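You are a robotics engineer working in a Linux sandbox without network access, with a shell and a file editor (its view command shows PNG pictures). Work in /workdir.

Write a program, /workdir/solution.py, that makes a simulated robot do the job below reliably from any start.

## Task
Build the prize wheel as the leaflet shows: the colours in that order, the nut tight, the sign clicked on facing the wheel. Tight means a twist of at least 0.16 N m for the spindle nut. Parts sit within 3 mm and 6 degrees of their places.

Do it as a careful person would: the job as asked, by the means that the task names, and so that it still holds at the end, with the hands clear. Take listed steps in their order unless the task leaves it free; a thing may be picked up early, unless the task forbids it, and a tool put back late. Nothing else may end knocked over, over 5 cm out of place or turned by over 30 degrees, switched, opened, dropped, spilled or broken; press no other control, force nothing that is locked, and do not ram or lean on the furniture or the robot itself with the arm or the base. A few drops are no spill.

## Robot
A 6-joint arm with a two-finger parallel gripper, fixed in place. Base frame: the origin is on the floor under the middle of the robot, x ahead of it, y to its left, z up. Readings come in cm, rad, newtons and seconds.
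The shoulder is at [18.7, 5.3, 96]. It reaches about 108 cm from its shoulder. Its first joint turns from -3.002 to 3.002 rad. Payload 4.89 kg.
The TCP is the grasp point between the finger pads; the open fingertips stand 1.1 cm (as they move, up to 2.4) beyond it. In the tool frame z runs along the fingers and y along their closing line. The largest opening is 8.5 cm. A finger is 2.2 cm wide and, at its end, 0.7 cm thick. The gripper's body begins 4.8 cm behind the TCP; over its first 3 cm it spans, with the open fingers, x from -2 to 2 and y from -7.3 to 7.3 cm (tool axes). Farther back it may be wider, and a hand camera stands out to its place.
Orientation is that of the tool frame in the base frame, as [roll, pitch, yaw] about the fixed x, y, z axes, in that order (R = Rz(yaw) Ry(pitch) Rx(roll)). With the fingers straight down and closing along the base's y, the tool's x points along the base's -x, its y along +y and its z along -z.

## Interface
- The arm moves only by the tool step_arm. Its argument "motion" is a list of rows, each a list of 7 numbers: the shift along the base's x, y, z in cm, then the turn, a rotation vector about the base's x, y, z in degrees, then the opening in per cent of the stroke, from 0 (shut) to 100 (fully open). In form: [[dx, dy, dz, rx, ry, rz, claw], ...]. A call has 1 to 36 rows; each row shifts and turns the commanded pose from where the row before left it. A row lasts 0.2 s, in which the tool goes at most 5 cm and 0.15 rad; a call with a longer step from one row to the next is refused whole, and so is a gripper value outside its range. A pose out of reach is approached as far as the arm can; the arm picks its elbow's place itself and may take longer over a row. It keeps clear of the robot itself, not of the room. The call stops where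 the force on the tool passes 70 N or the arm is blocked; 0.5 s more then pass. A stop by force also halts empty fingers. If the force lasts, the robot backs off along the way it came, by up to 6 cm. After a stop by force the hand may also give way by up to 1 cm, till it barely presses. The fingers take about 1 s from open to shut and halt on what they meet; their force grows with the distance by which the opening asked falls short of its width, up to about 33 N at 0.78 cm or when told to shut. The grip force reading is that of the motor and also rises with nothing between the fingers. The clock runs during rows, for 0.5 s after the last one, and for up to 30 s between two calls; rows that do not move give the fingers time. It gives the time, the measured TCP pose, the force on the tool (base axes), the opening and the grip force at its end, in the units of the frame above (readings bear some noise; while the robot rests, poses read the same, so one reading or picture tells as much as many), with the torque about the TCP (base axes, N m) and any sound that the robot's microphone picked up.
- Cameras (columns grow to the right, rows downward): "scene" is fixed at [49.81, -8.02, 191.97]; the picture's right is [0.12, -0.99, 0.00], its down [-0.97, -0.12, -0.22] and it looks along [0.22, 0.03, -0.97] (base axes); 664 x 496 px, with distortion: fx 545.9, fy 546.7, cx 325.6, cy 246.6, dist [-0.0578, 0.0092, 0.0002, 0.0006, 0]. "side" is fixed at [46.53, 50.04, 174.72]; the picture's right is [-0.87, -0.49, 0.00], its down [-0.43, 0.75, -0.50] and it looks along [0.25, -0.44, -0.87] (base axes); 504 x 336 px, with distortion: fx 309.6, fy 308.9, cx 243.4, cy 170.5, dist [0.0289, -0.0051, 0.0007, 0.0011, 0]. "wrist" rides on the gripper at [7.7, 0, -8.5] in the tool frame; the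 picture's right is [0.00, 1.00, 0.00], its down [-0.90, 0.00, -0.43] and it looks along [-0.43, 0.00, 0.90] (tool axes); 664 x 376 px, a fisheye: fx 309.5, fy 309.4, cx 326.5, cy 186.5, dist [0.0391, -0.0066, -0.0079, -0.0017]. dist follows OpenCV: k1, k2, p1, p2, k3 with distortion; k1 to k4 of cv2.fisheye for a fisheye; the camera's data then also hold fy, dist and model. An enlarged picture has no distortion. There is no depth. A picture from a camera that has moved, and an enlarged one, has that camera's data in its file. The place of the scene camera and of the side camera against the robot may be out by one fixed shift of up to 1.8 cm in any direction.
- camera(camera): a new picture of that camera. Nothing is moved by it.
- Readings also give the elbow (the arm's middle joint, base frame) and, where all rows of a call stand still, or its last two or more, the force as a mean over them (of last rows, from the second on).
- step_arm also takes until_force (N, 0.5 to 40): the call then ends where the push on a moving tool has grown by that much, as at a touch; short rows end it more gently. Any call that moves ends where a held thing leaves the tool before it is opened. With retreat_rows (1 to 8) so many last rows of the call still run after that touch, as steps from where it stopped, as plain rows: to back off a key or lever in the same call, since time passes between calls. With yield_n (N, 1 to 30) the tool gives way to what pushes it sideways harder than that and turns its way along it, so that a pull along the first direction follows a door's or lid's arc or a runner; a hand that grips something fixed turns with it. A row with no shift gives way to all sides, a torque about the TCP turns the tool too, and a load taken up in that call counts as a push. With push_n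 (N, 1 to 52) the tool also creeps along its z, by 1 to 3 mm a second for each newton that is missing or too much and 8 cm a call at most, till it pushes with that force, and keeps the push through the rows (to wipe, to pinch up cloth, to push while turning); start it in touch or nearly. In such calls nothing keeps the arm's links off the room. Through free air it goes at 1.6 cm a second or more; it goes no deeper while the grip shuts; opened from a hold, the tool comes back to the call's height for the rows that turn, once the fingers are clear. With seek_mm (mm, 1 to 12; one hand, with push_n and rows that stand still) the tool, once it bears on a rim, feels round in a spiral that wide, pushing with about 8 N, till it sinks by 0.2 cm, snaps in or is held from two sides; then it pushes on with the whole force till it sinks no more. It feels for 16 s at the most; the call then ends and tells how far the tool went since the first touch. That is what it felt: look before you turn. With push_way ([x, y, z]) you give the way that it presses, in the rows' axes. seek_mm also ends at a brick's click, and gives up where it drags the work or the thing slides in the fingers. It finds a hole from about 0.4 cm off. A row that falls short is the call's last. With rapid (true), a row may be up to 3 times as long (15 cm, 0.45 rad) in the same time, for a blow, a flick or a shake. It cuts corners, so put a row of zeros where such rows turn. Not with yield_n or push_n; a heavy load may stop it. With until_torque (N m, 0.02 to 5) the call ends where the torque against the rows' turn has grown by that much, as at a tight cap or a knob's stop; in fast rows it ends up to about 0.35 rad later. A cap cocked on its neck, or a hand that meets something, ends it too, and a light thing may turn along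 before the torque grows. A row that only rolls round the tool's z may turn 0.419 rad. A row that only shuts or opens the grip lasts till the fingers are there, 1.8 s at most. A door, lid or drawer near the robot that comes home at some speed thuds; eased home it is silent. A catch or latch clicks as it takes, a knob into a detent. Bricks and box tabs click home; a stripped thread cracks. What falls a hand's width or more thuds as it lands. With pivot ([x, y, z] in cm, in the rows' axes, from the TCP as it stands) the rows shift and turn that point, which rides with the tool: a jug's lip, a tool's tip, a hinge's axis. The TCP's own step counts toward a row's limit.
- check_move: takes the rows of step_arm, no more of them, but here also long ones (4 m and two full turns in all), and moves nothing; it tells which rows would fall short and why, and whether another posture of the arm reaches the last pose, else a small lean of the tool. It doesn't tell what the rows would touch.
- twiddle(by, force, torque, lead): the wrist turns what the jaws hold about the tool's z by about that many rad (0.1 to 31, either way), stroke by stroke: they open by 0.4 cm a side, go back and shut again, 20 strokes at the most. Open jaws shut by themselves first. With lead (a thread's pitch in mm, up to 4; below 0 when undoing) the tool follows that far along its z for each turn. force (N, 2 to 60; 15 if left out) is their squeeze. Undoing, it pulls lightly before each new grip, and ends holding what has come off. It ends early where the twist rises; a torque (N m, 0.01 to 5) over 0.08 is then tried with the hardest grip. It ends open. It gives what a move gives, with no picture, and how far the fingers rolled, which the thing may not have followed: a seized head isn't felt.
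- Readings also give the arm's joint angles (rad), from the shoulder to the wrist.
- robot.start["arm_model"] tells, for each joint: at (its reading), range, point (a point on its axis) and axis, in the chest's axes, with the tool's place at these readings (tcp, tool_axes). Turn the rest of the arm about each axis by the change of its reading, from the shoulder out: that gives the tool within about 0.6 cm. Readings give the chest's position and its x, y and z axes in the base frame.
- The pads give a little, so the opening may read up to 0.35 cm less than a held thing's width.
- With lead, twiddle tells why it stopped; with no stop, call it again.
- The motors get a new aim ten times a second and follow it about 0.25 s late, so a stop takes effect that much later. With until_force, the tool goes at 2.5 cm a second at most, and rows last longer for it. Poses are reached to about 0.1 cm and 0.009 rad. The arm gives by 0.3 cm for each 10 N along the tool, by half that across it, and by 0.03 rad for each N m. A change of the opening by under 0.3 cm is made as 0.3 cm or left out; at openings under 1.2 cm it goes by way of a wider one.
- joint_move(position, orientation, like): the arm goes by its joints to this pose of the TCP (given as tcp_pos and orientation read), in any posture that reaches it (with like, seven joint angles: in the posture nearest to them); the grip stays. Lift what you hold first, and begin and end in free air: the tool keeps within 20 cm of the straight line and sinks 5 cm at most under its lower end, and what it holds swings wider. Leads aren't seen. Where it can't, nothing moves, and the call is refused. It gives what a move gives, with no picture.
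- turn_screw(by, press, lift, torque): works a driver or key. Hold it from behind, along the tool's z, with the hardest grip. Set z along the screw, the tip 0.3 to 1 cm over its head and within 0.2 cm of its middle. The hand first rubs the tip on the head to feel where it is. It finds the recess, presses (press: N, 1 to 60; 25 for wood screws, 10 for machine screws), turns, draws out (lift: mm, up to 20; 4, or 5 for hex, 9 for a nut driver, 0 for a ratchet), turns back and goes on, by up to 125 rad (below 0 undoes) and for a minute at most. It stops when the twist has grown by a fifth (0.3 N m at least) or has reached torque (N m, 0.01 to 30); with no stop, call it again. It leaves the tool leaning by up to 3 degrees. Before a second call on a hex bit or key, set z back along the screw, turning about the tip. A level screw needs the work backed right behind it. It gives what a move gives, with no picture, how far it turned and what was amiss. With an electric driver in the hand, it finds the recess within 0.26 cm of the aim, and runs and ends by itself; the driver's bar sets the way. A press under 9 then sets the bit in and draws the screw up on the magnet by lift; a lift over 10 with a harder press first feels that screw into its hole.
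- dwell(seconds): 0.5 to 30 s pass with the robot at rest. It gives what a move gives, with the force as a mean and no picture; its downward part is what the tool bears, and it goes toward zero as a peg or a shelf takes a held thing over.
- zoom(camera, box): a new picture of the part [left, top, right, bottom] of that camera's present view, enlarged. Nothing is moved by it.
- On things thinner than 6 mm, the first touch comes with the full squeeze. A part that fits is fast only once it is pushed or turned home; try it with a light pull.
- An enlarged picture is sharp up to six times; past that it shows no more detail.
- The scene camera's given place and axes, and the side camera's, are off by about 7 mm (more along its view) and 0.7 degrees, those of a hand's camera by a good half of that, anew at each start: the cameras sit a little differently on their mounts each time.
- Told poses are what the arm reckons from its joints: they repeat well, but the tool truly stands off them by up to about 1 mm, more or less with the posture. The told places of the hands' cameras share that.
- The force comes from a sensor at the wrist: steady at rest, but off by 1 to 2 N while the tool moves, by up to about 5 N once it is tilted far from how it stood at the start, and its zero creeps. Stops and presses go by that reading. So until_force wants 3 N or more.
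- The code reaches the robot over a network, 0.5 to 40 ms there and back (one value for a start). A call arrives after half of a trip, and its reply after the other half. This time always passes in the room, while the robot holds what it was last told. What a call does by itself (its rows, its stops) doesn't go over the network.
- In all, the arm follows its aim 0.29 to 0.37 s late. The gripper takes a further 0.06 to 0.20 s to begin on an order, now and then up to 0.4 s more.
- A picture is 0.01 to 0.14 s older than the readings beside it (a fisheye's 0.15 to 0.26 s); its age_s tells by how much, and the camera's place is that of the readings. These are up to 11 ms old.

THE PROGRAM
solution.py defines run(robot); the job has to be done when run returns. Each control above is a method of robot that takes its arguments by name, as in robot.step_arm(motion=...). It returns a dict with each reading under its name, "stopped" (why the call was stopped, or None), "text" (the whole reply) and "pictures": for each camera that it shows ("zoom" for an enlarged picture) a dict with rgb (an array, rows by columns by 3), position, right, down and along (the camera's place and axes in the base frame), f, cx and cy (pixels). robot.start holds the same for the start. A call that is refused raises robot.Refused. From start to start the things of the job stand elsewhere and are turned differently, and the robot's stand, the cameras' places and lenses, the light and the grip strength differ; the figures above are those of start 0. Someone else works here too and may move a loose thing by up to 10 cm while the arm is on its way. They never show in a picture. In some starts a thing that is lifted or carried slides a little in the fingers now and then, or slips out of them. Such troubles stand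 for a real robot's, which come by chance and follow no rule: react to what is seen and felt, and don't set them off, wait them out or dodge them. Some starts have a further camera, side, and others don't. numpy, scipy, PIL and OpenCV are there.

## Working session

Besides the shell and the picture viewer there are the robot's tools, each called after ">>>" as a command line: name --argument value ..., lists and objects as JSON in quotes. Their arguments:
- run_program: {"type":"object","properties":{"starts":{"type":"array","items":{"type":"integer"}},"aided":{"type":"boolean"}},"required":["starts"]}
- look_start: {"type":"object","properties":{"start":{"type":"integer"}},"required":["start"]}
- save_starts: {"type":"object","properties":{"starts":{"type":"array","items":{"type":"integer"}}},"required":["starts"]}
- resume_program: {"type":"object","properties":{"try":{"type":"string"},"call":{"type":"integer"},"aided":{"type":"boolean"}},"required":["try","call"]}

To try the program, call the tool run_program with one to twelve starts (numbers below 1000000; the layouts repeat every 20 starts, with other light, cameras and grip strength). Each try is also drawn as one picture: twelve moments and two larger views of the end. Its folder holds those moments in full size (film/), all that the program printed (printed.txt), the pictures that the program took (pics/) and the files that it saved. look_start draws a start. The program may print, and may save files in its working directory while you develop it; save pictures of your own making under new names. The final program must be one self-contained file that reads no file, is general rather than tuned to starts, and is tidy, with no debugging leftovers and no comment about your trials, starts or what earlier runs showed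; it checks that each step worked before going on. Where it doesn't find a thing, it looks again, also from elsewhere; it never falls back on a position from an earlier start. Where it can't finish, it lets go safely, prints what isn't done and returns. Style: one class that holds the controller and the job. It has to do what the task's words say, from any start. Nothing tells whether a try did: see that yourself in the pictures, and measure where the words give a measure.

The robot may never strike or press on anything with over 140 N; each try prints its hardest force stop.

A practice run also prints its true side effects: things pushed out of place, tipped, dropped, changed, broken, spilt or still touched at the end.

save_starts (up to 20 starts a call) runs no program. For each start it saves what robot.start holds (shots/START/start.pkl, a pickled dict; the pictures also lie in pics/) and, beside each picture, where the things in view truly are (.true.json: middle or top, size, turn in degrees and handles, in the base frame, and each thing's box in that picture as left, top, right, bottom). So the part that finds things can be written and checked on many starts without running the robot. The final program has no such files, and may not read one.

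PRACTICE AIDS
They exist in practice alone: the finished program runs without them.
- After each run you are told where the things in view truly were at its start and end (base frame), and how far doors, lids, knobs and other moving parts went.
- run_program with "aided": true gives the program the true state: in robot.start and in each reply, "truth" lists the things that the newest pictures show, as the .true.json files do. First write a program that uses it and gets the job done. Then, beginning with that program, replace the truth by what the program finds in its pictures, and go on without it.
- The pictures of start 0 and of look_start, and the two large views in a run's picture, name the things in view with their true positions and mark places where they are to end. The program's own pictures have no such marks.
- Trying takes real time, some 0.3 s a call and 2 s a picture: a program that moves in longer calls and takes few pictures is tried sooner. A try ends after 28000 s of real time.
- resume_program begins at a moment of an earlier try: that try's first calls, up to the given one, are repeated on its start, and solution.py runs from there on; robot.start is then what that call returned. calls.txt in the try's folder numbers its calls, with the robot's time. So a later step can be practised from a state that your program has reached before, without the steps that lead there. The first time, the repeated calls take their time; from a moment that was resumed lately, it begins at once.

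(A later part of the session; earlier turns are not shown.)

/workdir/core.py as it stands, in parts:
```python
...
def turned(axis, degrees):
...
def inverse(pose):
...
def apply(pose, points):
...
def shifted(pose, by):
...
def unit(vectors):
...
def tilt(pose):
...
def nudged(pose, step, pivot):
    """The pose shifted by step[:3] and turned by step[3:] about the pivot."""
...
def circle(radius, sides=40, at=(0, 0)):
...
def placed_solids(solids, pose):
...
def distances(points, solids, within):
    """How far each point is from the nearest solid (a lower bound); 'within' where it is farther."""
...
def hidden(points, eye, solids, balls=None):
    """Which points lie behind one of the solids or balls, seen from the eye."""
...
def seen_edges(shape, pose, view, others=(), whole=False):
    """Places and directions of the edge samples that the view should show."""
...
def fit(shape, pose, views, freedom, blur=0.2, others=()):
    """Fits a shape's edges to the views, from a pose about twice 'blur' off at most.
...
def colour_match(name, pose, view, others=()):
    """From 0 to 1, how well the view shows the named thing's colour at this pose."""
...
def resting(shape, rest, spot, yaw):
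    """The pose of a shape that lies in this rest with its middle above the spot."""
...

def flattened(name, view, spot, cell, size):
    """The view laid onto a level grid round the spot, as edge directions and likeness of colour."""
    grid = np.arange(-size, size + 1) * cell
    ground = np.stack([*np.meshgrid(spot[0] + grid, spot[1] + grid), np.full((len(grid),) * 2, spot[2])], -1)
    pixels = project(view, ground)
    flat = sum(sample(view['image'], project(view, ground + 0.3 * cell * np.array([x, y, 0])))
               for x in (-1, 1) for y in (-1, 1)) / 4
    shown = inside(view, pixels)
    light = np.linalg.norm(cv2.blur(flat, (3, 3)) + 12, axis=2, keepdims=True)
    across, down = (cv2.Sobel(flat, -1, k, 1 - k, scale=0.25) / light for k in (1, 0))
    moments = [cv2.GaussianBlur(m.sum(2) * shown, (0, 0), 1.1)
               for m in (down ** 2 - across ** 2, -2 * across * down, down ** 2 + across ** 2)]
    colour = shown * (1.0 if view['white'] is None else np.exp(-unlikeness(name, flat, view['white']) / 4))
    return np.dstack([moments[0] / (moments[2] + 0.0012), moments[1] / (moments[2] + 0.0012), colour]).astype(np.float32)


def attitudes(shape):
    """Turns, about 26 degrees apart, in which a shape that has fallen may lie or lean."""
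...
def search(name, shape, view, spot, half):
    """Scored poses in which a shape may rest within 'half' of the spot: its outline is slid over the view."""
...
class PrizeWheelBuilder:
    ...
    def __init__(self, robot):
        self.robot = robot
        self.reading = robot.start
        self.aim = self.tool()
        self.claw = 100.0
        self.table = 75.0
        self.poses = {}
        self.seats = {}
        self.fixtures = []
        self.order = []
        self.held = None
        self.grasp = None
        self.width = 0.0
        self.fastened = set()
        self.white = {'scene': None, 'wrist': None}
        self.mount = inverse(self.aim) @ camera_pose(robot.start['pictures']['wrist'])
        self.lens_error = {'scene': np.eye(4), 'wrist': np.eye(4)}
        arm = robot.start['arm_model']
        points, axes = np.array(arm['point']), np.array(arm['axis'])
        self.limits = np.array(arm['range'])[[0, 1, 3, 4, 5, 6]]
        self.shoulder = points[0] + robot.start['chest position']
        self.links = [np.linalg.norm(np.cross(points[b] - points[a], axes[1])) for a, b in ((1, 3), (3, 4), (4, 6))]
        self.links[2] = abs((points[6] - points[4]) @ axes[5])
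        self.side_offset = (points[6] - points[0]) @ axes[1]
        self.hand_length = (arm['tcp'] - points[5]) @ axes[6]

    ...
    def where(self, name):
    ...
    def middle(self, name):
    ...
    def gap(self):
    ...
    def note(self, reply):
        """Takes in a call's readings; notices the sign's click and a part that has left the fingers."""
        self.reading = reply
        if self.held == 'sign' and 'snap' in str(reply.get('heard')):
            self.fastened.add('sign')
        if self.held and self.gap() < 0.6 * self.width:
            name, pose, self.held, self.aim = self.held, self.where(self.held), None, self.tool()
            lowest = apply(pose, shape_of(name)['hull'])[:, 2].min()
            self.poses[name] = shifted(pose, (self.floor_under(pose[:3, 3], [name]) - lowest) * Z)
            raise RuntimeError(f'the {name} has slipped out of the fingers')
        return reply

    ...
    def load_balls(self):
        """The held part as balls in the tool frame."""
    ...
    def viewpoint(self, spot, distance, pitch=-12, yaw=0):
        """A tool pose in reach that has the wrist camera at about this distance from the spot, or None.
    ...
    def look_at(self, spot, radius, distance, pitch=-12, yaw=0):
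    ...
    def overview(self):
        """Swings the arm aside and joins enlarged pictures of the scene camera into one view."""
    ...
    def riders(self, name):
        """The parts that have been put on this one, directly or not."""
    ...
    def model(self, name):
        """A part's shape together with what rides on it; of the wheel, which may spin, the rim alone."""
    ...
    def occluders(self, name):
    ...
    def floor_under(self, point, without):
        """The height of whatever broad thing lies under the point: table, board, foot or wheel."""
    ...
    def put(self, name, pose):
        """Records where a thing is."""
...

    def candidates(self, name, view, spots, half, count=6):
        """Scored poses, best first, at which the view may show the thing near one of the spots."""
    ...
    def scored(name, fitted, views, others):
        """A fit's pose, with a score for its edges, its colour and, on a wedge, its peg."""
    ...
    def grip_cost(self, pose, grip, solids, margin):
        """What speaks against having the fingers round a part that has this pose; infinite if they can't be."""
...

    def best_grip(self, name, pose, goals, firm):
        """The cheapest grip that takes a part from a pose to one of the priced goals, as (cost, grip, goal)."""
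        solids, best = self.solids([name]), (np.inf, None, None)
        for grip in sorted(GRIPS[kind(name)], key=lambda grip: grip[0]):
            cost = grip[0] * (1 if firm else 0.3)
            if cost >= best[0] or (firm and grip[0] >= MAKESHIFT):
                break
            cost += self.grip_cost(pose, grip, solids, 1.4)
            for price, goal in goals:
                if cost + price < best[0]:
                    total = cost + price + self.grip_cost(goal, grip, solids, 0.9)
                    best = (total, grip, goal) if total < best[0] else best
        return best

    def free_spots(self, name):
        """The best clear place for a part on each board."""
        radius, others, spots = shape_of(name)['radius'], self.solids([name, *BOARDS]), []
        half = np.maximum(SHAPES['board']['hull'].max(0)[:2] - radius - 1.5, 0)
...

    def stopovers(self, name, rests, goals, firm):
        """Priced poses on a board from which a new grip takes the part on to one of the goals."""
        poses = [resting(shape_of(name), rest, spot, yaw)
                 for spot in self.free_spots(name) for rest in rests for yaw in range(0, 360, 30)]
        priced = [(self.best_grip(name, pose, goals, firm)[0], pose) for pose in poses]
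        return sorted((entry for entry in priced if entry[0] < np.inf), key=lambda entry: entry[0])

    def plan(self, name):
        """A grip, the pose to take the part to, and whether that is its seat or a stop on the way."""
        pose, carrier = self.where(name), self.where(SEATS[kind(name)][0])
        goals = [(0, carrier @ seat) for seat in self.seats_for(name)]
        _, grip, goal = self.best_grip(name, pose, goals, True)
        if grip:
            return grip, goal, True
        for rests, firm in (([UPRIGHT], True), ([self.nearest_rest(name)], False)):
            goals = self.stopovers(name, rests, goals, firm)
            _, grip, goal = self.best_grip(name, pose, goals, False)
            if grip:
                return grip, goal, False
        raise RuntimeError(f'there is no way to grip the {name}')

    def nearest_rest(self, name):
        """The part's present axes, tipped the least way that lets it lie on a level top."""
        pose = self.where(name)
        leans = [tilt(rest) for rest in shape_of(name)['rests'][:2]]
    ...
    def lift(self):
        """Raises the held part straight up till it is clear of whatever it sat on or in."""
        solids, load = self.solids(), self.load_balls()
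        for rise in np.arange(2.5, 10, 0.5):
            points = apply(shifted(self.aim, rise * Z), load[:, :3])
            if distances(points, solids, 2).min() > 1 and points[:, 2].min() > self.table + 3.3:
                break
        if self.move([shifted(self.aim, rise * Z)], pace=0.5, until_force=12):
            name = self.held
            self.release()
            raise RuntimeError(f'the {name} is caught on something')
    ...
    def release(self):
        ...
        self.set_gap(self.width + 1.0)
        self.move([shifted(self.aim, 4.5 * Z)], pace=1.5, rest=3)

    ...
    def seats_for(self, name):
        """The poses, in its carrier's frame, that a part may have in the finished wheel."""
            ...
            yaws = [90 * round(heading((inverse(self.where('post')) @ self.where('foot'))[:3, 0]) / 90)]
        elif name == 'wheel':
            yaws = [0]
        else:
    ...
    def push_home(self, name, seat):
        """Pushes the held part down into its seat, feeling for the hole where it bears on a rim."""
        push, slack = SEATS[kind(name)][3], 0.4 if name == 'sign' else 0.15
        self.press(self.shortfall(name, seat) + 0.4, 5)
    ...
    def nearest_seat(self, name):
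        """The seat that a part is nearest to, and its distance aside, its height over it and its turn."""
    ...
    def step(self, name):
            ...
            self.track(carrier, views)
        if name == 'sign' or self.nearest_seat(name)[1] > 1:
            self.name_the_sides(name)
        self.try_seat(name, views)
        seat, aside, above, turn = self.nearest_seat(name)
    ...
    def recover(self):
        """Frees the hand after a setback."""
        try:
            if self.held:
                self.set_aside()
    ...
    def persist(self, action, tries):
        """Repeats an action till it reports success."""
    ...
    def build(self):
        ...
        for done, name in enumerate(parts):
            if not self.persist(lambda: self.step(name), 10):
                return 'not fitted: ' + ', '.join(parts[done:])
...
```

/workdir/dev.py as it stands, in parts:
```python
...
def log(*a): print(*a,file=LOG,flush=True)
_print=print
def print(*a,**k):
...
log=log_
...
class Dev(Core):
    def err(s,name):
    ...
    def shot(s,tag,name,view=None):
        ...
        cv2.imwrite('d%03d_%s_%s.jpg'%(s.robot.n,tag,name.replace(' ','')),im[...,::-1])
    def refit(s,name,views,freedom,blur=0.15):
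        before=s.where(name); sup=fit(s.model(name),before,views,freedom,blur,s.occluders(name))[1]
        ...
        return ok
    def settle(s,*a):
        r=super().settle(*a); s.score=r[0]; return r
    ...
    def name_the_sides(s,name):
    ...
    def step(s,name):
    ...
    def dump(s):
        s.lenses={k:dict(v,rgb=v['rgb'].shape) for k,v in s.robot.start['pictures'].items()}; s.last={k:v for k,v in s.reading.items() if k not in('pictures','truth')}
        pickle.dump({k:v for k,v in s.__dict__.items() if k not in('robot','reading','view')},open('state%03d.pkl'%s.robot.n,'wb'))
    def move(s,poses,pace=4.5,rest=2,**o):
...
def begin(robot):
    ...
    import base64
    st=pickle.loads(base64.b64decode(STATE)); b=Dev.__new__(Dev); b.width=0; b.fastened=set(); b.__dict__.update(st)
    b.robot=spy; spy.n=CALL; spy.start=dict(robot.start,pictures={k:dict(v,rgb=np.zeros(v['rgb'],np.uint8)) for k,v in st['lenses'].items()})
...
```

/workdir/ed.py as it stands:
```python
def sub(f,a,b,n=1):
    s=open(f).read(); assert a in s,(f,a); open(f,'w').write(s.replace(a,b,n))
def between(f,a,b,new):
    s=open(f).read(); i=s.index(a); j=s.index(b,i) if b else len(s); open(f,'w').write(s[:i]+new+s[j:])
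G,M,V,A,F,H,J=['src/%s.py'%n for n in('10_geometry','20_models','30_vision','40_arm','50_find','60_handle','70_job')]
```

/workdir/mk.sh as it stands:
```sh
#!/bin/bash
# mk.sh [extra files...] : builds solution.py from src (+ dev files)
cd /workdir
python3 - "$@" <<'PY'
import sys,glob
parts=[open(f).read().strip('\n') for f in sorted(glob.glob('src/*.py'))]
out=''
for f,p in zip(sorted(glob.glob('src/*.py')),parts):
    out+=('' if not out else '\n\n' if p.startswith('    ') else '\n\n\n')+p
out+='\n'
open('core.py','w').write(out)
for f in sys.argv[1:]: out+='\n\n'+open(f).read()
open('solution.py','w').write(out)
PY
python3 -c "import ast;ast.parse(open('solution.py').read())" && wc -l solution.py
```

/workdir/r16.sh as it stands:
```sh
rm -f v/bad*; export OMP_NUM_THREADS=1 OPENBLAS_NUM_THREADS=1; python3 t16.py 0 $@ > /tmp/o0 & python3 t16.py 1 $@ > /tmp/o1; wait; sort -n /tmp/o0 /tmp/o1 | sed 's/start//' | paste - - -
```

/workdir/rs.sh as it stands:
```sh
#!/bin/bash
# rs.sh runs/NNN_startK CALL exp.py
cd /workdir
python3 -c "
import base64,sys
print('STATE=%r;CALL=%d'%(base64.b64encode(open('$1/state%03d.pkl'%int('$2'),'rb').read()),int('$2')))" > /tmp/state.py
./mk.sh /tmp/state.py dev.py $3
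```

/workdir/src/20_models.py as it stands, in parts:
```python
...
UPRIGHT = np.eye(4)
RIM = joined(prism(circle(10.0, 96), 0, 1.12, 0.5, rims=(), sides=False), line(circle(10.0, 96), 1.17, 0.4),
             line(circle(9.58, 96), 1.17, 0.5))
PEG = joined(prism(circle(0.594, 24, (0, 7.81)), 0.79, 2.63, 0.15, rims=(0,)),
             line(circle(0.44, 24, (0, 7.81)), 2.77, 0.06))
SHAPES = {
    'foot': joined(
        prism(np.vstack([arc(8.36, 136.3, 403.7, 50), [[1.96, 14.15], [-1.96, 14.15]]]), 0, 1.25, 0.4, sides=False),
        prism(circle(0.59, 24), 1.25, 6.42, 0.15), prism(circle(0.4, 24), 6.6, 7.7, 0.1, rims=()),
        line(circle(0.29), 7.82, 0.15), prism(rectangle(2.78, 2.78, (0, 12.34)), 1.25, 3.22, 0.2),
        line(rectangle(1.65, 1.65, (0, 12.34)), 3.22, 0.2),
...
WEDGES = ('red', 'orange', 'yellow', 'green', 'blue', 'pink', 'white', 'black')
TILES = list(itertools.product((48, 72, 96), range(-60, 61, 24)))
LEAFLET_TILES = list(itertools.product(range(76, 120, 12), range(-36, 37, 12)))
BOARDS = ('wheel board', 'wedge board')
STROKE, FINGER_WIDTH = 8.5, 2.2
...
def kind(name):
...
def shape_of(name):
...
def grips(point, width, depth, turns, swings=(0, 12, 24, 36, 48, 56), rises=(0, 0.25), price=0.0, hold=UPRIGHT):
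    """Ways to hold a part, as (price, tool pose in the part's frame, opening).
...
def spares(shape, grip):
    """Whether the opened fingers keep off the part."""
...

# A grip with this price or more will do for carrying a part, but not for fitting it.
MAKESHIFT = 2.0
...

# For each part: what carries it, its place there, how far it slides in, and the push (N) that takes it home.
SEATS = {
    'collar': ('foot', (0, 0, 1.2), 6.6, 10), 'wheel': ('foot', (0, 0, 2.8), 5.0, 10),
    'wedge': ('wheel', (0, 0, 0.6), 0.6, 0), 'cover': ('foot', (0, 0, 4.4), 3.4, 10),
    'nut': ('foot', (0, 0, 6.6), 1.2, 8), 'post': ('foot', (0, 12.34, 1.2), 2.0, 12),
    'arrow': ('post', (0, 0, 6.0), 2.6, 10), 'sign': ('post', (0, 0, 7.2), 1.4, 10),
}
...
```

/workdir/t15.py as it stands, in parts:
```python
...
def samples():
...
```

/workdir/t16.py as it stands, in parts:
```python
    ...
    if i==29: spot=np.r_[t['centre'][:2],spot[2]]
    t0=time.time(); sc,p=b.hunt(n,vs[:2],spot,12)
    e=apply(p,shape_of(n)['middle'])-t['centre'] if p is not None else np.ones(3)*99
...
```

View /workdir/v/a.png

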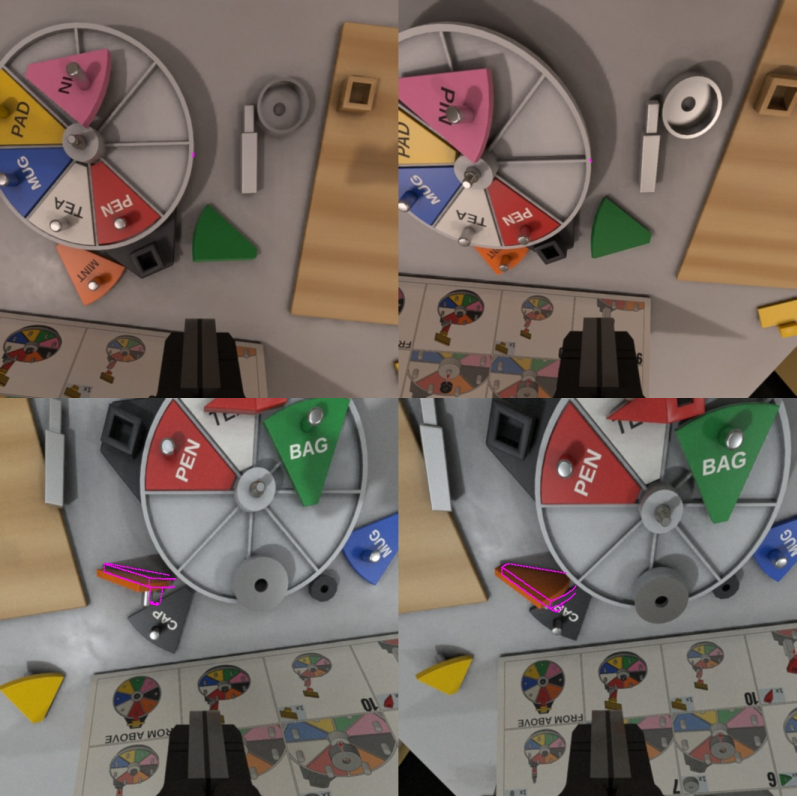

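```bash
cd /workdir && python3 - <<'E'
from ed import *
between(F,"    def candidates(self","    def refit(",'''    def scored(self, name, fitted, views, others):
        """A fitted pose with a score for its edges, its colour and how much of it is in view."""
        pose, support, _ = fitted
        shape = self.model(name)
        shown = max(len(seen_edges(shape, pose, view, others)[0]) / len(seen_edges(shape, pose, view, whole=True)[0])
                    for view in views)
        score = support.min() * min(1.0, 0.3 + shown) * max(colour_match(name, pose, view, others) for view in views)
        if name in WEDGES and len(views) > 1:
            covers = others + placed_solids(shape['solids'][:1], pose)
            score *= min(1.0, 0.55 + fit(PEG, pose, views, [0.01] * 4, 0.03, covers)[1].max())
        return score, pose

    def candidates(self, name, view, spots, half, count=6):
        """Scored poses, best first, at which the view may show the thing at rest near one of the spots."""
        shape, others, eye = self.model(name), self.occluders(name), view['camera'][:3, 3]
        own = self.poses if name in BOARDS else [name, *self.riders(name)]
        large, found, result = shape['radius'] > 8, [], []
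        freedom, blur = ((1.5, 0.01, 0.1, 10), 0.5) if large else ((1.5, 0.03, 12, 10), 0.25)
        for spot in spots:
            found += search(name, shape, view, np.r_[spot[:2], self.floor_under(spot, own)], half)
        for _, pose in distinct(found, shape, 3 * count):
            floor = self.floor_under(apply(pose, shape['middle']), own)
            pose = lowered(shape, pose, eye, floor)
            if len(result) < count and (large or not hidden(apply(pose, [shape['middle']]) + 0.2 * Z, eye, others)[0]):
                score, pose = self.scored(name, fit(shape, pose, [view], freedom, blur, others), [view], others)
                usual = (1.0 if tilt(pose) < 45 else 0.9) * (1.0 if floor < self.table + 1.1 else 0.8)
                result.append((score * usual, pose))
        return distinct(result, shape, count)

    def settle(self, name, pose, views):
        """The score and the pose of a part's best fit near a pose, tried from several tilts and end for end."""
        shape, others = self.model(name), self.occluders(name)
        steps = [np.zeros(6)] + [np.r_[0, 0, 0, lean, 0] for lean in circle(0.25, 6) if shape['radius'] < 8]
        if 45 < tilt(pose) < 135:
            steps += [np.r_[along * pose[:3, 2], np.pi * Z] for along in (0, 0.4)]
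        elif name == 'cover':
            steps.append(np.r_[0, 0, 0, np.pi * pose[:3, 0]])
        starts = [nudged(pose, step, apply(pose, shape['middle'])) for step in steps]
        freedom = (1, 0.002, 0.02, 15) if name == 'foot' else (1, 1 if len(views) > 1 else 0.08, 15, 15)
        best = max((fit(shape, start, views, freedom, 0.3, others) for start in starts), key=lambda f: f[1].sum())
        return self.scored(name, fit(shape, best[0], views, freedom, 0.06, others), views, others)

    def recognise(self, name, view, spot, half):
        """Looks for a resting thing in a wrist picture; records its pose and tells whether it is there."""
        score, pose = self.settle(name, self.where(name), [view]) if name in self.poses else (0, None)
        for _, start in self.candidates(name, view, [spot[:2]], half, 4)[:2] if score < 0.85 else ():
            score, pose = max((score, pose), self.settle(name, start, [view]), key=lambda entry: entry[0])
        if score > shape_of(name).get('sure', 0.6):
            self.put(name, pose)
            return True
        return False

    def hunt(self, name, views, spot, half):
        """Looks for a part in any attitude and at any height in two pictures; otherwise like recognise()."""
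        shape, others, free = shape_of(name), self.occluders(name), (1, 1, 20, 20)
        rests, eye = attitudes(shape), views[0]['camera'][:3, 3]
        starts = [pose for rest in rests for _, pose in
                  distinct(search(name, dict(shape, rests=[rest]), views[0], spot, half), shape, 200 // len(rests))]
        found = [self.scored(name, fit(shape, pose, views[:1], free, 0.4), views[:1], []) for pose in starts]
        starts = [lowered(shape, pose, eye, self.table + height)
                  for _, pose in distinct(found, shape, 16) for height in np.arange(0, 7.5, 0.9)]
        found = [self.scored(name, fit(shape, pose, views, free, 0.3, others), views, others) for pose in starts]
        score, pose = max(found, key=lambda entry: entry[0], default=(0, None))
        if score > 0.45:
            self.put(name, pose)
        return score > 0.45

    def places_to_look(self, name):
        """Where the thing was last, round there, where a new overview shows it, and then everywhere.

        Each is a spot, a range, and whether to reckon with a part that has fallen.
        """
        if name in self.poses:
            last = self.middle(name)
            if not self.unsure:
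                yield last, 2.5, False
            yield from ((last, 12, fallen) for fallen in (True, False, True, True))
        found = self.candidates(name, self.overview(), TILES, 12, 10)
        spots = [apply(pose, shape_of(name)['middle']) for _, pose in found]
        yield from ((spot, 3, False) for spot in spots[:5])
        yield from ((spot, 6, True) for spot in spots[:3])
        yield from ((np.r_[tile, self.table], 13, False) for tile in TILES)

    def sightings(self, name):
        """Wrist pictures from above in which the thing has been recognised."""
        radius, before = shape_of(name)['radius'], dict(self.poses)
        for spot, half, fallen in self.places_to_look(name):
            distance = np.clip(2.1 * (radius + half), 22, 42)
            if fallen and name != 'foot':
                spot, sides = np.r_[spot[:2], self.table + 2], next(self.sides)
                if all(self.viewpoint(spot, distance, *side) is not None for side in sides):
                    views = [self.look_at(spot, radius + half, distance, *side) for side in sides]
                    if self.hunt(name, views, spot, half):
                        yield self.look_at(self.middle(name), radius + 2.5, max(22, 2.3 * radius))
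            elif not fallen and self.viewpoint(spot, distance) is not None:
                view = self.look_at(spot, radius + half + 0.5, distance)
                if self.recognise(name, view, spot, half):
                    yield view
            self.poses = dict(before)
        raise RuntimeError(f'the {name} is not to be found')

    def locate(self, name):
        """Finds a loose thing and measures it from two sides; returns the two pictures."""
        shape = shape_of(name)
        for first in self.sightings(name):
            views = [first, self.look_at(self.middle(name), shape['radius'] + 2, max(19, 2.3 * shape['radius']), 18)]
            score, pose = self.settle(name, self.where(name), views)
            if score > shape.get('sure', 0.55):
                self.put(name, pose)
                self.unsure = False
                return views

''')
sub(V,"def flattened(",'''def lowered(shape, pose, eye, floor):
    """The pose moved along the line of sight till the shape's lowest point has the floor's height."""
    sight = apply(pose, shape['middle']) - eye
    return shifted(pose, sight * (floor - apply(pose, shape['hull'])[:, 2].min()) / sight[2])


def flattened(''')
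sub(A,"        self.fastened = set()\n","        self.fastened = set()\n        self.unsure = False\n        self.sides = itertools.cycle(VIEW_PAIRS)\n")
sub(M,"BOARDS = (","VIEW_PAIRS = (((-12, 0), (18, 0)), ((15, 80), (-12, 0)), ((15, -80), (-12, 0)), ((18, 0), (15, 80)))\nBOARDS = (")
sub(J,'''        """Frees the hand after a setback."""
''','''        """Frees the hand after a setback."""
        self.unsure = True
''')
# grips
between(M,"# A grip with this price","# For each part: what carries",'''def fallen_grips(height, width, depth, turns, lean, swings=(0, 12, 24, 36, 48, 56)):
    """Makeshift grips across the axis of a part that lies with this lean."""
    return [grip for turn in turns for grip in grips((0, 0, height), width, depth, (90, 270), swings, price=MAKESHIFT,
                                                     hold=turned(Z, turn) @ turned(X, lean))]


def flat_grips(point, thickness, turn):
    """Makeshift grips on the two faces of a flat part, from the edge that the turn leads to."""
    return grips(point, thickness, 0.6, (0, 180), (0, 20, 40), (0,), MAKESHIFT + 3, turned(Z, turn) @ turned(X, 90))


# A grip with this price or more will do for carrying a part, but not for fitting it.
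MAKESHIFT = 2.0
GRIPS = {
    'collar': (grips((0, 0, 0.8), 3.2, 0.5, range(0, 360, 15))
               + fallen_grips(0.8, 3.2, 0.8, range(0, 360, 30), 90, (0, 20, 40))),
    'wheel': grips((0, 0, 2.2), 3.2, 0.8, range(0, 360, 15), swings=(0, 12, 24)),
    'wedge': ([grip for turn in range(-180, 180, 15)
               for grip in grips((0, 7.81, 1.9), 1.19, 0.8, [90 + turn], price=abs(turn) / 200)]
              + flat_grips((1.85, 6.8, 0.4), 0.79, 67.5) + flat_grips((-1.85, 6.8, 0.4), 0.79, -67.5)),
    'cover': (grips((0, 0, 1.0), 5.0, 0.6, range(0, 360, 15))
              + fallen_grips(1.0, 5.0, 0.8, range(0, 360, 30), 90, (0, 20, 40))
              + fallen_grips(1.0, 5.0, 0.6, range(0, 180, 30), 180)),
    'nut': (grips((0, 0, 0.95), 2.71, 0.55, range(15, 360, 30), swings=(0,), rises=(0, 0.15))
            + grips((0, 0, 0.95), 2.71, 0.7, range(15, 360, 30), swings=(12, 24, 36, 48, 56), price=MAKESHIFT)
            + fallen_grips(0.95, 2.71, 0.7, range(15, 360, 30), 90, (0, 20, 40))
            + fallen_grips(0.95, 2.71, 0.35, range(15, 180, 30), 180)),
    'post': (grips((0, 0, 4.8), 1.56, 1.0, range(0, 360, 90), swings=(0, 12, 24, 36), rises=(0,))
             + [grip for height in (3.5, 4.8, 1.4) for grip in fallen_grips(height, 1.56, 0.55, range(0, 360, 90), 90)]),
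    'arrow': (grips((0, 0, 0.6), 2.42, 0.35, (90, 270))
              + flat_grips((0, 0, 0.6), 1.17, 90) + flat_grips((0, 0, 0.6), 1.17, -90)),
    'sign': (grips((0, 0, 4.6), 0.56, 1.0, (0, 180), swings=(0, 12, 24), rises=(0,))
             + [grip for side in (-1, 1) for height, width, depth, price in
                ((3.2, 6.95, 0.7, 0), (2.5, 6.95, 0.7, 1), (0.6, 2.42, 0.5, 0), (0.2, 2.42, 0, 1))
                for grip in grips((0, 0, height), width, depth, (90, 270), range(0, 61, 10), price=MAKESHIFT + price,
                                  hold=turned(X, 90 * side)) if spares(SHAPES['sign'], grip)]
             + [grip for side in (-1, 1) for grip in grips((0, 0.47 * side, 2.98), 6.1, 0.35, (0, 180), rises=(0,),
                                                           price=MAKESHIFT + 4, hold=turned(X, 103 * side))]),
}

# The turns in which a part is put down between two grips, each stage one step farther from upright.
# A flat part is leaned on its edge so that it falls the right way up.
STAGES = {
    'collar': [[turned(X, 90)]], 'wheel': [], 'post': [[turned(X, 90)]], 'sign': [[turned(X, 103)]],
    'cover': [[turned(X, 90)], [turned(X, 180)]], 'nut': [[turned(X, 90) @ turned(Z, 15)], [turned(X, 180)]],
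    'wedge': [[turned(Y, 60 * side) @ turned(Z, 22.5 * side) for side in (-1, 1)]],
    'arrow': [[turned(Y, 55 * side) for side in (-1, 1)]],
}

''')
between(H,"    def best_grip(","    def free_spots(",'''    def best_grip(self, name, pose, goals, firm):
        """The cheapest grip that takes a part from a pose to one of the priced goals, as (cost, grip, goal)."""
        solids, best = self.solids([name]), (np.inf, None, None)
        ups = np.reshape([goal[2, :3] for _, goal in goals], (-1, 3))
        for grip in sorted(GRIPS[kind(name)], key=lambda grip: grip[0]):
            cost = grip[0] * (1 if firm else 0.3)
            if cost >= best[0] or (firm and grip[0] >= MAKESHIFT):
                break
            usable = (ups @ grip[1][:3, 2] < -0.4) & (np.abs(ups @ grip[1][:3, 1]) < 0.6)
            cost += self.grip_cost(pose, grip, solids, 1.4) if usable.any() else np.inf
            for price, goal in itertools.compress(goals, usable):
                if cost + price < best[0]:
                    total = cost + price + self.grip_cost(goal, grip, solids, 0.9)
                    best = (total, grip, goal) if total < best[0] else best
        return best

''')
between(H,"    def stopovers(","    def nearest_rest(",'''    def stopovers(self, name, rests, goals, firm):
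        """Priced poses on a board from which a new grip takes the part on to one of the goals."""
        shape = shape_of(name)
        poses = [resting(shape, rest, spot, yaw)
                 for spot in self.free_spots(name) for rest in rests for yaw in range(0, 360, 30)]
        priced = sorted(((self.best_grip(name, pose, goals, firm)[0], pose) for pose in poses), key=lambda e: e[0])
        spins = range(0, 360, shape['period'] or 30) if abs(rests[0][2, 2]) < 0.9 else [0]
        return [(price, pose @ turned(Z, spin)) for price, pose in priced if price < np.inf for spin in spins]

    def plan(self, name):
        """A grip, the pose to take the part to, and whether that is its seat or a stop on the way."""
        pose, carrier = self.where(name), self.where(SEATS[kind(name)][0])
        goals = [(0, carrier @ seat) for seat in self.seats_for(name)]
        _, grip, goal = self.best_grip(name, pose, goals, True)
        if grip:
            return grip, goal, True
        for stage, rests in enumerate([[UPRIGHT], *STAGES[kind(name)]]):
            goals = self.stopovers(name, rests, goals, stage == 0)
            _, grip, goal = self.best_grip(name, pose, goals, False)
            if grip:
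                return grip, goal, False
        raise RuntimeError(f'there is no way to grip the {name}')

''')
sub(H,"""        self.move([shifted(self.aim, 4.5 * Z)], pace=1.5, rest=3)""","""        closing = self.aim[:3, 1]
        self.move([shifted(self.aim, 4.5 * unit(Z - closing[2] * closing))], pace=1.5, rest=3)""")
sub(H,'''        """Raises the held part straight up till it is clear of whatever it sat on or in."""
        solids, load = self.solids(), self.load_balls()
        for rise in np.arange(2.5, 10, 0.5):
            points = apply(shifted(self.aim, rise * Z), load[:, :3])
            if distances(points, solids, 2).min() > 1 and points[:, 2].min() > self.table + 3.3:
                break
        if self.move([shifted(self.aim, rise * Z)], pace=0.5, until_force=12):
            name = self.held
''','''        """Draws the held part out from under the wheel, if need be, and raises it clear of what it sat on or in."""
        name, solids, points = self.held, self.solids(), apply(self.aim, self.load_balls()[:, :3])
        out = np.zeros(3)
        if 'wheel' in self.seats:
            own = apply(inverse(self.where('wheel')), points)
            overhang = RIM['radius'] + 0.3 - np.hypot(*own[own[:, 2] < 0, :2].T).min(initial=99)
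            if overhang > 0:
                out = overhang * unit((self.middle(name) - self.middle('wheel')) * [1, 1, 0]) + 0.1 * Z
        rise = next((rise for rise in np.arange(2.5, 10, 0.5) if points[:, 2].min() + rise > self.table + 3.3
                     and distances(points + out + rise * Z, solids, 2).min() > 1), 10)
        if self.move([shifted(self.aim, out), shifted(self.aim, out + rise * Z)], pace=0.5, until_force=12):
''')
sub(H,"0.4 if name == 'sign' else 0.15","{'sign': 0.4, 'wedge': 0.0}.get(kind(name), 0.15)")
sub(J,"""        if name == 'wheel':
            self.put(name, pose @ turned(Z, -45""","""        if name in ('collar', 'arrow') and tilt(pose) > 90:
            self.put(name, nudged(pose, np.r_[0, 0, 0, np.pi * pose[:3, 1]], self.middle(name)))
        elif name == 'wheel' and self.nearest_seat(name)[1] > 1:
            self.put(name, pose @ turned(Z, -45""")
sub(J,"""        if name == 'sign' or self.nearest_seat(name)[1] > 1:
            self.name_the_sides(name)
""","""        self.name_the_sides(name)
""")
sub(J,"self.step(name), 10)","self.step(name), 14)")
sub(A,"        if self.held and self.gap() < 0.6 * self.width:","        if self.held and self.gap() < max(0.6 * self.width, self.width - 1.2):")
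sub('dev.py',"if k not in('robot','reading','view')","if k not in('robot','reading','view','sides','rng')")
sub('dev.py',"b.fastened=set(); b.__dict__","b.fastened=set(); b.unsure=False; b.sides=itertools.cycle(VIEW_PAIRS); b.__dict__")
sub('dev.py',"    def settle(s,*a):","""    def hunt(s,name,views,spot,half):
        t0=time.time(); ok=super().hunt(name,views,spot,half); log('  #%d hunt'%s.robot.n,name,ok,s.err(name),'%.0fs'%(time.time()-t0)); s.shot('hunt',name,views[0]); return ok
    def settle(s,*a):""")
sub('t16.py',"sc,p=b.hunt(n,vs[:2],spot,12)","ok=b.hunt(n,vs[:2],spot,12); p=b.where(n) if ok else None; sc=b.settle(n,p,vs[:2])[0] if ok else 0")
E
./mk.sh;  bash r16.sh
```

```text
1559 solution.py
0 16 pink 20 0.80 OK 20s	1 16 black 42 0.51 ('BAD', array([ 1.5, -0.8, -1.2]), 96) 20s	2 16 orange 0 0.80 OK 20s
3 16 cover 180 0.76 OK 6s	4 16 green 12 0.76 OK 21s	5 16 post 90 0.83 OK 12s
6 16 nut 0 0.88 OK 7s	7 16 arrow 180 0.76 OK 16s	8 17 orange 17 0.71 OK 21s
9 17 sign 95 0.86 OK 15s	10 17 pink 9 0.77 OK 21s	11 17 nut 0 0.84 OK 8s
12 17 yellow 10 0.81 OK 21s	13 17 green 4 0.83 OK 21s	14 17 black 0 0.74 OK 23s
15 17 arrow 0 0.85 OK 16s	16 18 green 0 0.77 OK 23s	17 18 black 44 0.78 OK 21s
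19 18 cover 180 0.78 OK 8s	20 18 orange 8 0.85 OK 23s	21 18 pink 0 0.84 OK 24s
22 18 arrow 0 0.83 OK 16s	23 18 sign 103 0.75 OK 17s	24 19 black 60 0.36 ('BAD', array([ 7.6,  6.2, -1.1]), 128) 21s
25 19 green 0 0.73 OK 21s	26 19 blue 0 0.84 OK 20s	27 19 cover 0 0.85 OK 7s
28 19 sign 103 0.80 OK 16s	29 19 yellow 140 0.89 OK 20s	30 19 pink 0 0.82 OK 21s
31 19 arrow 0 0.82 OK 16s	32 19 nut 0 0.83 OK 7s	33 19 orange 90 0.17 ('BAD', array([-0.4,  1. ,  0.9]), 87) 21s
```

```bash
cd /workdir && cat > t18.py <<'E'
from t15 import *
pair=list(map(int,sys.argv[1]))
for i,(run,b,n,vs,spot,t) in enumerate(samples()):
    if i not in (1,17,24,33): continue
    v=[vs[k] for k in pair]; ok=b.hunt(n,v,spot,12); p=b.where(n)
    print(pair,i,n,t['tilt'],ok,'%.2f'%b.settle(n,p,v)[0],(b.middle(n)-t['centre']).round(1),round(tilt(p)),flush=True)
E
export OMP_NUM_THREADS=1; python3 t18.py 20 > /tmp/o0 & python3 t18.py 12; wait; cat /tmp/o0
```

```text
[1, 2] 1 black 42 False 0.41 [ 0.3  2.4 -1. ] 0
[1, 2] 17 black 44 True 0.13 [-1.8  9.6  0.1] 73
[1, 2] 24 black 60 False 0.33 [-0.3  2.8  1.5] 0
[1, 2] 33 orange 90 True 0.44 [-0.4  0.6  0.7] 91
[2, 0] 1 black 42 False 0.44 [ 0.3  2.4 -1. ] 0
[2, 0] 17 black 44 False 0.12 [-1.1  4.6  1.7] 1
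[2, 0] 24 black 60 True 0.78 [ 0.  -0.  -0.1] 61
[2, 0] 33 orange 90 True 0.37 [9.3 6.7 4.2] 73
```

```bash
cd /workdir && for d in runs/026_start1[0245]; do grep -A1 'slipped' $d/log.txt | grep ' step ' | tail -1; done; cat > e22.py <<'E'
def run(robot):
    b=begin(robot); b.unsure=True
    name=[n for n in ['collar','wheel',*b.order,'cover','nut','post','arrow','sign'] if n not in b.seats][0]
    _print(name,b.persist(lambda:b.step(name),8))
E
cat > l2.sh <<'E'
grep -v -E '^   #[0-9]+ step until' $1/log.txt | sed 's/  */ /g' | cut -c1-${2:-150}
E
./rs.sh runs/026_start10 $(grep -A1 slipped runs/026_start10/log.txt | grep -o '^#[0-9]*' | tail -1 | tr -d '#') e22.py
```

```text
#54 step collar t=122
#354 step nut t=667
#146 step white t=293
#471 step post t=1007
1690 solution.py
```

>>> resume_program --try "026_start10" --call 54 --aided true

```text
start 10: the program ran to its end; ended at 173 s after 25 calls; force stops 0; side effects: none; picture: runs/028_start10/film.png
truly, at the start (base frame, cm): prize wheel foot middle [66.2, -3.8, 78.9], turned -89.0 degrees; bearing collar middle [60.2, 45.9, 75.8], turned 166.0 degrees; spinning wheel middle [63.3, 24.7, 77.4], turned -90.0 degrees; red prize wedge middle [60.2, -36.2, 77.3], turned -90.0 degrees; white prize wedge middle [89.5, -36.3, 76.4], turned 108.0 degrees; blue prize wedge middle [50.2, -36.2, 77.3], turned -90.0 degrees; yellow prize wedge middle [70.2, -44.1, 77.3], turned -90.0 degrees; green prize wedge middle [60.2, -44.1, 77.3], turned -90.0 degrees; pink prize wedge middle [70.2, -36.2, 77.3], turned -90.0 degrees; black prize wedge middle [47.3, 1.4, 76.4], turned -108.0 degrees; orange prize wedge middle [47.3, -15.7, 76.4], turned 62.0 degrees; hub cover middle [45.9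, 12.3, 76.5], turned -15.0 degrees; pointer post middle [52.0, 16.4, 80.2], turned -90.0 degrees; pointer arrow middle [59.8, -55.1, 75.6], turned 62.0 degrees; spindle nut middle [61.4, 40.9, 75.7], turned 178.0 degrees; prize wheel sign middle [81.4, 36.0, 76.0], turned 49.0 degrees
truly, at the end (base frame, cm): prize wheel foot middle [66.2, -3.8, 78.9], turned -89.0 degrees; bearing collar middle [63.3, -3.9, 77.0], turned -139.0 degrees; spinning wheel middle [63.4, 24.5, 77.4], turned -90.0 degrees; red prize wedge middle [60.2, -36.2, 77.3], turned -90.0 degrees; white prize wedge middle [89.5, -36.3, 76.4], turned 108.0 degrees; blue prize wedge middle [50.2, -36.2, 77.3], turned -90.0 degrees; yellow prize wedge middle [70.2, -44.1, 77.3], turned -90.0 degrees; green prize wedge middle [60.2, -44.1, 77.3], turned -90.0 degrees; pink prize wedge middle [70.2, -36.2, 77.3], turned -90.0 degrees; black prize wedge middle [47.3, 1.4, 76.4], turned -108.0 degrees; orange prize wedge middle [47.3, -15.7, 76.4], turned 62.0 degrees; hub cover middle [45.9, 12.3, 76.5], turned -15.0 degrees; pointer post middle [52.0, 16.4, 80.2], turned -90.0 degrees; pointer arrow middle [59.8, -55.1, 75.6], turned 62.0 degrees; spindle nut middle [61.4, 40.9, 75.7], turned 178.0 degrees; prize wheel sign middle [81.4, 36.0, 76.0], turned 49.0 degrees
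collar True
```

```bash
cd /workdir && bash l2.sh runs/028_start10; ./rs.sh runs/026_start12 354 e22.py
```

```text
#54 step collar t=122
 #58 hunt collar True err [ 0. 0.02 -0.07] tilt 53.6/53 6s
 #62 located collar 0.93 [62. 35.6 77.5] err [ 0.01 0.04 -0.12] tilt 53.3/53 
 #70 load collar [0.5 0.99] moved [0.07 0.06 0.01] [ 0.3 0.3 -0.2] err [ 0.08 0. -0.03] tilt 0.2/1
 #71 track foot True [0.78] moved [-0.02 0.05 0. ] [-0. 0. -0.2] err [ 0.03 -0.06 -0.05] tilt 0.0/0
 #73 pushed collar True short 0.01
#75 step collar t=168
 #79 located collar 0.95 [63.4 -3.9 77. ] err [ 0.09 0.02 -0.05] tilt 1.0/0 aside 0.06 above -0.04 turn 1.0
 seat collar [0.96 0.96] before [ 0.06 -0.04 1. ] after [ 0.05 -0.03 0.57]
1690 solution.py
```

>>> resume_program --try "026_start12" --call 354 --aided true

```text
start 12: the program ran to its end; ended at 960 s after 61 calls; force stops 0; side effects: none; picture: runs/029_start12/film.png
truly, at the start (base frame, cm): prize wheel foot middle [59.4, -7.1, 78.9], turned -83.0 degrees; bearing collar middle [41.0, 2.9, 75.8], turned -5.0 degrees; spinning wheel middle [57.6, 18.1, 77.4], turned -90.0 degrees; red prize wedge middle [54.0, -40.9, 77.3], turned -91.0 degrees; white prize wedge middle [69.1, -32.3, 77.3], turned 171.0 degrees; blue prize wedge middle [39.2, -38.6, 77.3], turned -53.0 degrees; yellow prize wedge middle [63.9, -49.0, 77.3], turned -91.0 degrees; green prize wedge middle [43.7, -60.0, 76.4], turned 81.0 degrees; pink prize wedge middle [64.0, -41.1, 77.3], turned -91.0 degrees; black prize wedge middle [54.8, -31.4, 77.3], turned -20.0 degrees; orange prize wedge middle [40.1, -22.4, 76.4], turned 92.0 degrees; hub cover middle [55.6, 40.4, 76.0], turned -130.0 degrees; pointer post middle [46.3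, 9.7, 80.2], turned -90.0 degrees; pointer arrow middle [51.0, -20.1, 75.6], turned 84.0 degrees; spindle nut middle [42.0, 12.7, 76.6], turned 47.0 degrees; prize wheel sign middle [68.0, 27.9, 78.9], turned -90.0 degrees
truly, at the end (base frame, cm): prize wheel foot middle [59.4, -7.1, 78.9], turned -83.0 degrees; bearing collar middle [56.5, -7.4, 77.0], turned -2.0 degrees; spinning wheel middle [56.5, -7.5, 79.3], turned -88.0 degrees; red prize wedge middle [62.3, -7.2, 79.8], turned -88.0 degrees; white prize wedge middle [60.7, -11.3, 79.8], turned -133.0 degrees; blue prize wedge middle [56.8, -13.2, 79.8], turned -178.0 degrees; yellow prize wedge middle [52.6, -11.7, 79.8], turned 137.0 degrees; green prize wedge middle [50.9, -7.6, 79.8], turned 92.0 degrees; pink prize wedge middle [52.4, -3.6, 79.8], turned 48.0 degrees; black prize wedge middle [56.4, -1.7, 79.8], turned 2.0 degrees; orange prize wedge middle [60.4, -3.2, 79.8], turned -43.0 degrees; hub cover middle [56.6, -7.5, 80.4], turned -156.0 degrees; pointer post middle [46.3, 9.7, 80.2], turned -90.0 degrees; pointer arrow middle [51.0, -20.1, 75.6], turned 84.0 degrees; spindle nut middle [56.5, -7.5, 82.4], turned -116.0 degrees; prize wheel sign middle [68.0, 27.9, 78.9], turned -90.0 degrees
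nut True
```

```bash
cd /workdir && bash l2.sh runs/029_start12; ./rs.sh runs/026_start14 146 e22.py
```

```text
#354 step nut t=667
 #358 hunt nut True err [ 0.03 -0.04 -0.11] tilt 179.7/180 6s
 #362 located nut 0.94 [54.7 -0.8 79.9] err [-0.01 -0.05 -0.01] tilt 179.7/180 
 plan nut False price 2.96 width 2.71 tool tilt 24 -> 66 11.2s [ 43.22 -33. 77.19]
 #370 load nut [0.56 0.98] moved [ 0.09 0.04 -0.01] [-0.2 0.3 -0.2] err [ 0.04 0.01 -0.02] tilt 89.9/90
#374 step nut t=717
 #378 located nut 0.94 [ 42.5 -33.5 77.1] err [ 0.02 0.01 -0.06] tilt 90.5/90 
 plan nut False price 4.24 width 2.71 tool tilt 35 -> 56 3.6s [45.42 23.93 75.87]
 #386 load nut [0.45 0.97] moved [ 0.16 0.05 -0.01] [-0.6 -0.3 -3.8] err [ 0.1 -0.01 0.05] tilt 0.8/2
#390 step nut t=755
 #394 located nut 0.96 [45.4 23.9 76.6] err [ 0. -0.01 -0. ] tilt 0.7/0 
 #402 load nut [0.92 0.99] moved [ 0. -0.02 0. ] [ 0. -0. -0.3] err [ 0.01 0.01 -0.05] tilt 0.1/0
 #403 track foot True [0.82] moved [ 0.01 -0.01 -0. ] [ 0. -0. 3.4] err [ 0.04 -0.16 -0.07] tilt 0.1/0
 #405 pushed nut True short -0.01
 #406 twid by=15 force=15 torque=0.3 lead=1.25 p [56.52 -7.48 84.89] f [ 0.3 -0.1 0.7] gap 3.91 | fingers rolled: 14.992 strokes: 6
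 #407 twid by=15 force=15 torque=0.3 lead=1.25 p [56.53 -7.51 84.69] f [ 0.4 -0.5 0.1] gap 3.91 | fingers rolled: 14.992 strokes: 6
 #408 twid by=15 force=15 torque=0.3 lead=1.25 p [56.52 -7.47 84.58] f [ 0.2 -0.3 -0.1] gap 3.89 | fingers rolled: 6.894 strokes: 4 stopped: the twist
 #409 twid by=15 force=15 torque=0.3 lead=1.25 p [56.51 -7.47 84.58] f [ 1.1 -0.5 0.1] gap 4.08 | fingers rolled: 0.0 strokes: 2 stopped: the twist at
#411 step nut t=952
 #415 located nut 0.88 [56.6 -7.4 82.2] err [ 0.07 0.09 -0.19] tilt 2.1/0 aside 0.07 above -0.12 turn 2.1
 seat nut [0.89 0.91] before [ 0.07 -0.12 2.07] after [ 0.05 -0.07 0.51]
1690 solution.py
```

>>> resume_program --try "026_start14" --call 146 --aided true

```text
start 14: the program ran to its end; ended at 597 s after 97 calls; force stops 0; side effects: none; picture: runs/030_start14/film.png
truly, at the start (base frame, cm): prize wheel foot middle [74.9, 8.5, 78.9], turned 47.0 degrees; bearing collar middle [63.9, 52.5, 75.8], turned 157.0 degrees; spinning wheel middle [73.3, 34.7, 77.4], turned -90.0 degrees; red prize wedge middle [71.0, -26.2, 77.3], turned -87.0 degrees; white prize wedge middle [84.2, -11.7, 77.0], turned 165.0 degrees; blue prize wedge middle [61.1, -26.6, 77.3], turned -87.0 degrees; yellow prize wedge middle [81.4, -35.8, 77.3], turned 72.0 degrees; green prize wedge middle [71.4, -34.0, 77.3], turned -87.0 degrees; pink prize wedge middle [83.3, -22.8, 77.3], turned 2.0 degrees; black prize wedge middle [72.3, -12.1, 77.0], turned 74.0 degrees; orange prize wedge middle [53.4, -11.4, 76.4], turned -21.0 degrees; hub cover middle [54.1, 28.9, 76.6], turned -34.0 degrees; pointer post middle [62.0, 26.4, 80.2], turned -90.0 degrees; pointer arrow middle [58.0, -38.0, 76.5], turned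 47.0 degrees; spindle nut middle [57.3, 5.1, 75.7], turned 125.0 degrees; prize wheel sign middle [93.6, 36.8, 76.0], turned 165.0 degrees
truly, at the end (base frame, cm): prize wheel foot middle [74.9, 8.5, 78.9], turned 47.0 degrees; bearing collar middle [77.0, 6.5, 77.0], turned 98.0 degrees; spinning wheel middle [77.0, 6.5, 79.3], turned 47.0 degrees; red prize wedge middle [72.8, 10.4, 79.8], turned 48.0 degrees; white prize wedge middle [76.8, 12.2, 79.8], turned 2.0 degrees; blue prize wedge middle [61.1, -26.6, 77.3], turned -87.0 degrees; yellow prize wedge middle [81.4, -35.8, 77.3], turned 72.0 degrees; green prize wedge middle [71.4, -34.0, 77.3], turned -87.0 degrees; pink prize wedge middle [83.3, -22.8, 77.3], turned 2.0 degrees; black prize wedge middle [72.3, -12.1, 77.0], turned 74.0 degrees; orange prize wedge middle [53.4, -11.4, 76.4], turned -21.0 degrees; hub cover middle [54.1, 28.9, 76.6], turned -34.0 degrees; pointer post middle [62.0, 26.4, 80.2], turned -90.0 degrees; pointer arrow middle [58.0, -38.0, 76.5], turned 47.0 degrees; spindle nut middle [57.3, 5.1, 75.7], turned 125.0 degrees; prize wheel sign middle [93.6, 36.8, 76.0], turned 165.0 degrees
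Setback: the white has been moved.
Setback: the white has been moved.
Setback: the white has been moved.
Setback: the white has been moved.
Setback: the white has been moved.
Setback: the white has been moved.
white True
```

```bash
cd /workdir && bash l2.sh runs/030_start14; ./rs.sh runs/026_start15 471 e22.py
```

```text
#146 step white t=293
 #150 hunt white True err [ 0. 0.06 -0.15] tilt 34.6/35 17s
 #154 located white 0.80 [82.9 -5.6 78.1] err [-0. 0.06 -0.15] tilt 34.5/35 
 #157 refit white False [0.84 0.79 0.54] err [-0. 0.06 -0.15] tilt 34.5/35
*** Setback: the white has been moved.
#158 step white t=330
 #162 hunt white True err [ 0. 0.08 -0.14] tilt 34.3/35 18s
 #166 located white 0.83 [82.9 -5.7 78.2] err [ 0.02 0.05 -0.14] tilt 34.7/35 
 #169 refit white False [0.85 0.79 0.48] err [ 0.02 0.05 -0.14] tilt 34.7/35
*** Setback: the white has been moved.
#170 step white t=370
 #174 hunt white True err [ 0.01 0.06 -0.09] tilt 34.6/35 19s
 #178 located white 0.83 [82.9 -5.6 78.2] err [-0.01 0.06 -0.12] tilt 34.7/35 
 #181 refit white False [0.86 0.81 0.38] err [-0.01 0.06 -0.12] tilt 34.7/35
*** Setback: the white has been moved.
#182 step white t=409
 #186 hunt white True err [-0.07 0.03 -0.04] tilt 34.9/35 18s
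 #190 located white 0.80 [82.9 -5.6 78.2] err [ 0.01 0.06 -0.14] tilt 34.5/35 
 #193 refit white False [0.81 0.8 0.41] err [ 0.01 0.06 -0.14] tilt 34.5/35
*** Setback: the white has been moved.
#194 step white t=450
 #198 hunt white True err [ 0.01 0.07 -0.15] tilt 34.6/35 20s
 #202 located white 0.78 [82.9 -5.6 78.1] err [ 0.01 0.06 -0.16] tilt 34.4/35 
 #205 refit white False [0.71 0.78 0.51] err [ 0.01 0.06 -0.16] tilt 34.4/35
*** Setback: the white has been moved.
#206 step white t=489
 #210 hunt white True err [-0.02 0.07 -0.08] tilt 34.5/35 19s
 #214 located white 0.79 [82.9 -5.6 78.1] err [ 0.01 0.06 -0.18] tilt 34.6/35 
 #217 refit white False [0.82 0.79 0.54] err [ 0.01 0.06 -0.18] tilt 34.6/35
*** Setback: the white has been moved.
#218 step white t=530
 #222 hunt white True err [ 0.01 0.07 -0.07] tilt 34.7/35 19s
 #226 located white 0.77 [82.9 -5.6 78.1] err [-0.01 0.07 -0.19] tilt 34.4/35 
 #229 refit white True [0.84 0.76 0.68] err [-0.02 0.07 -0.16] tilt 34.5/35
 #234 load white [0.39 0.82] moved [ 0.11 -0.06 -0.02] [0.9 1.7 0.2] err [ 0.04 -0.16 -0.2 ] tilt 1.9/1
 #235 track wheel True [0.86] moved [-0.04 -0. 0.03] [-0.2 0.3 -0. ] err [ 0.06 -0.01 0.02] tilt 0.3/0
 #237 pushed white True short -0.23
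#239 step white t=590
 #243 located white 0.70 [76.8 12.2 79.6] err [ 0.05 0.04 -0.17] tilt 0.6/0 aside 0.14 above -0.11 turn 0.9
 #243 track wheel True [0.7 0.77] moved [ 0.04 -0.02 -0.04] [-0. -0.4 0.2] err [ 0.09 -0.03 -0.02] tilt 0.1/0
 seat white [0.79 0.79] before [ 0.16 -0.07 0.59] after [ 0.16 -0.05 0.52]
1690 solution.py
```

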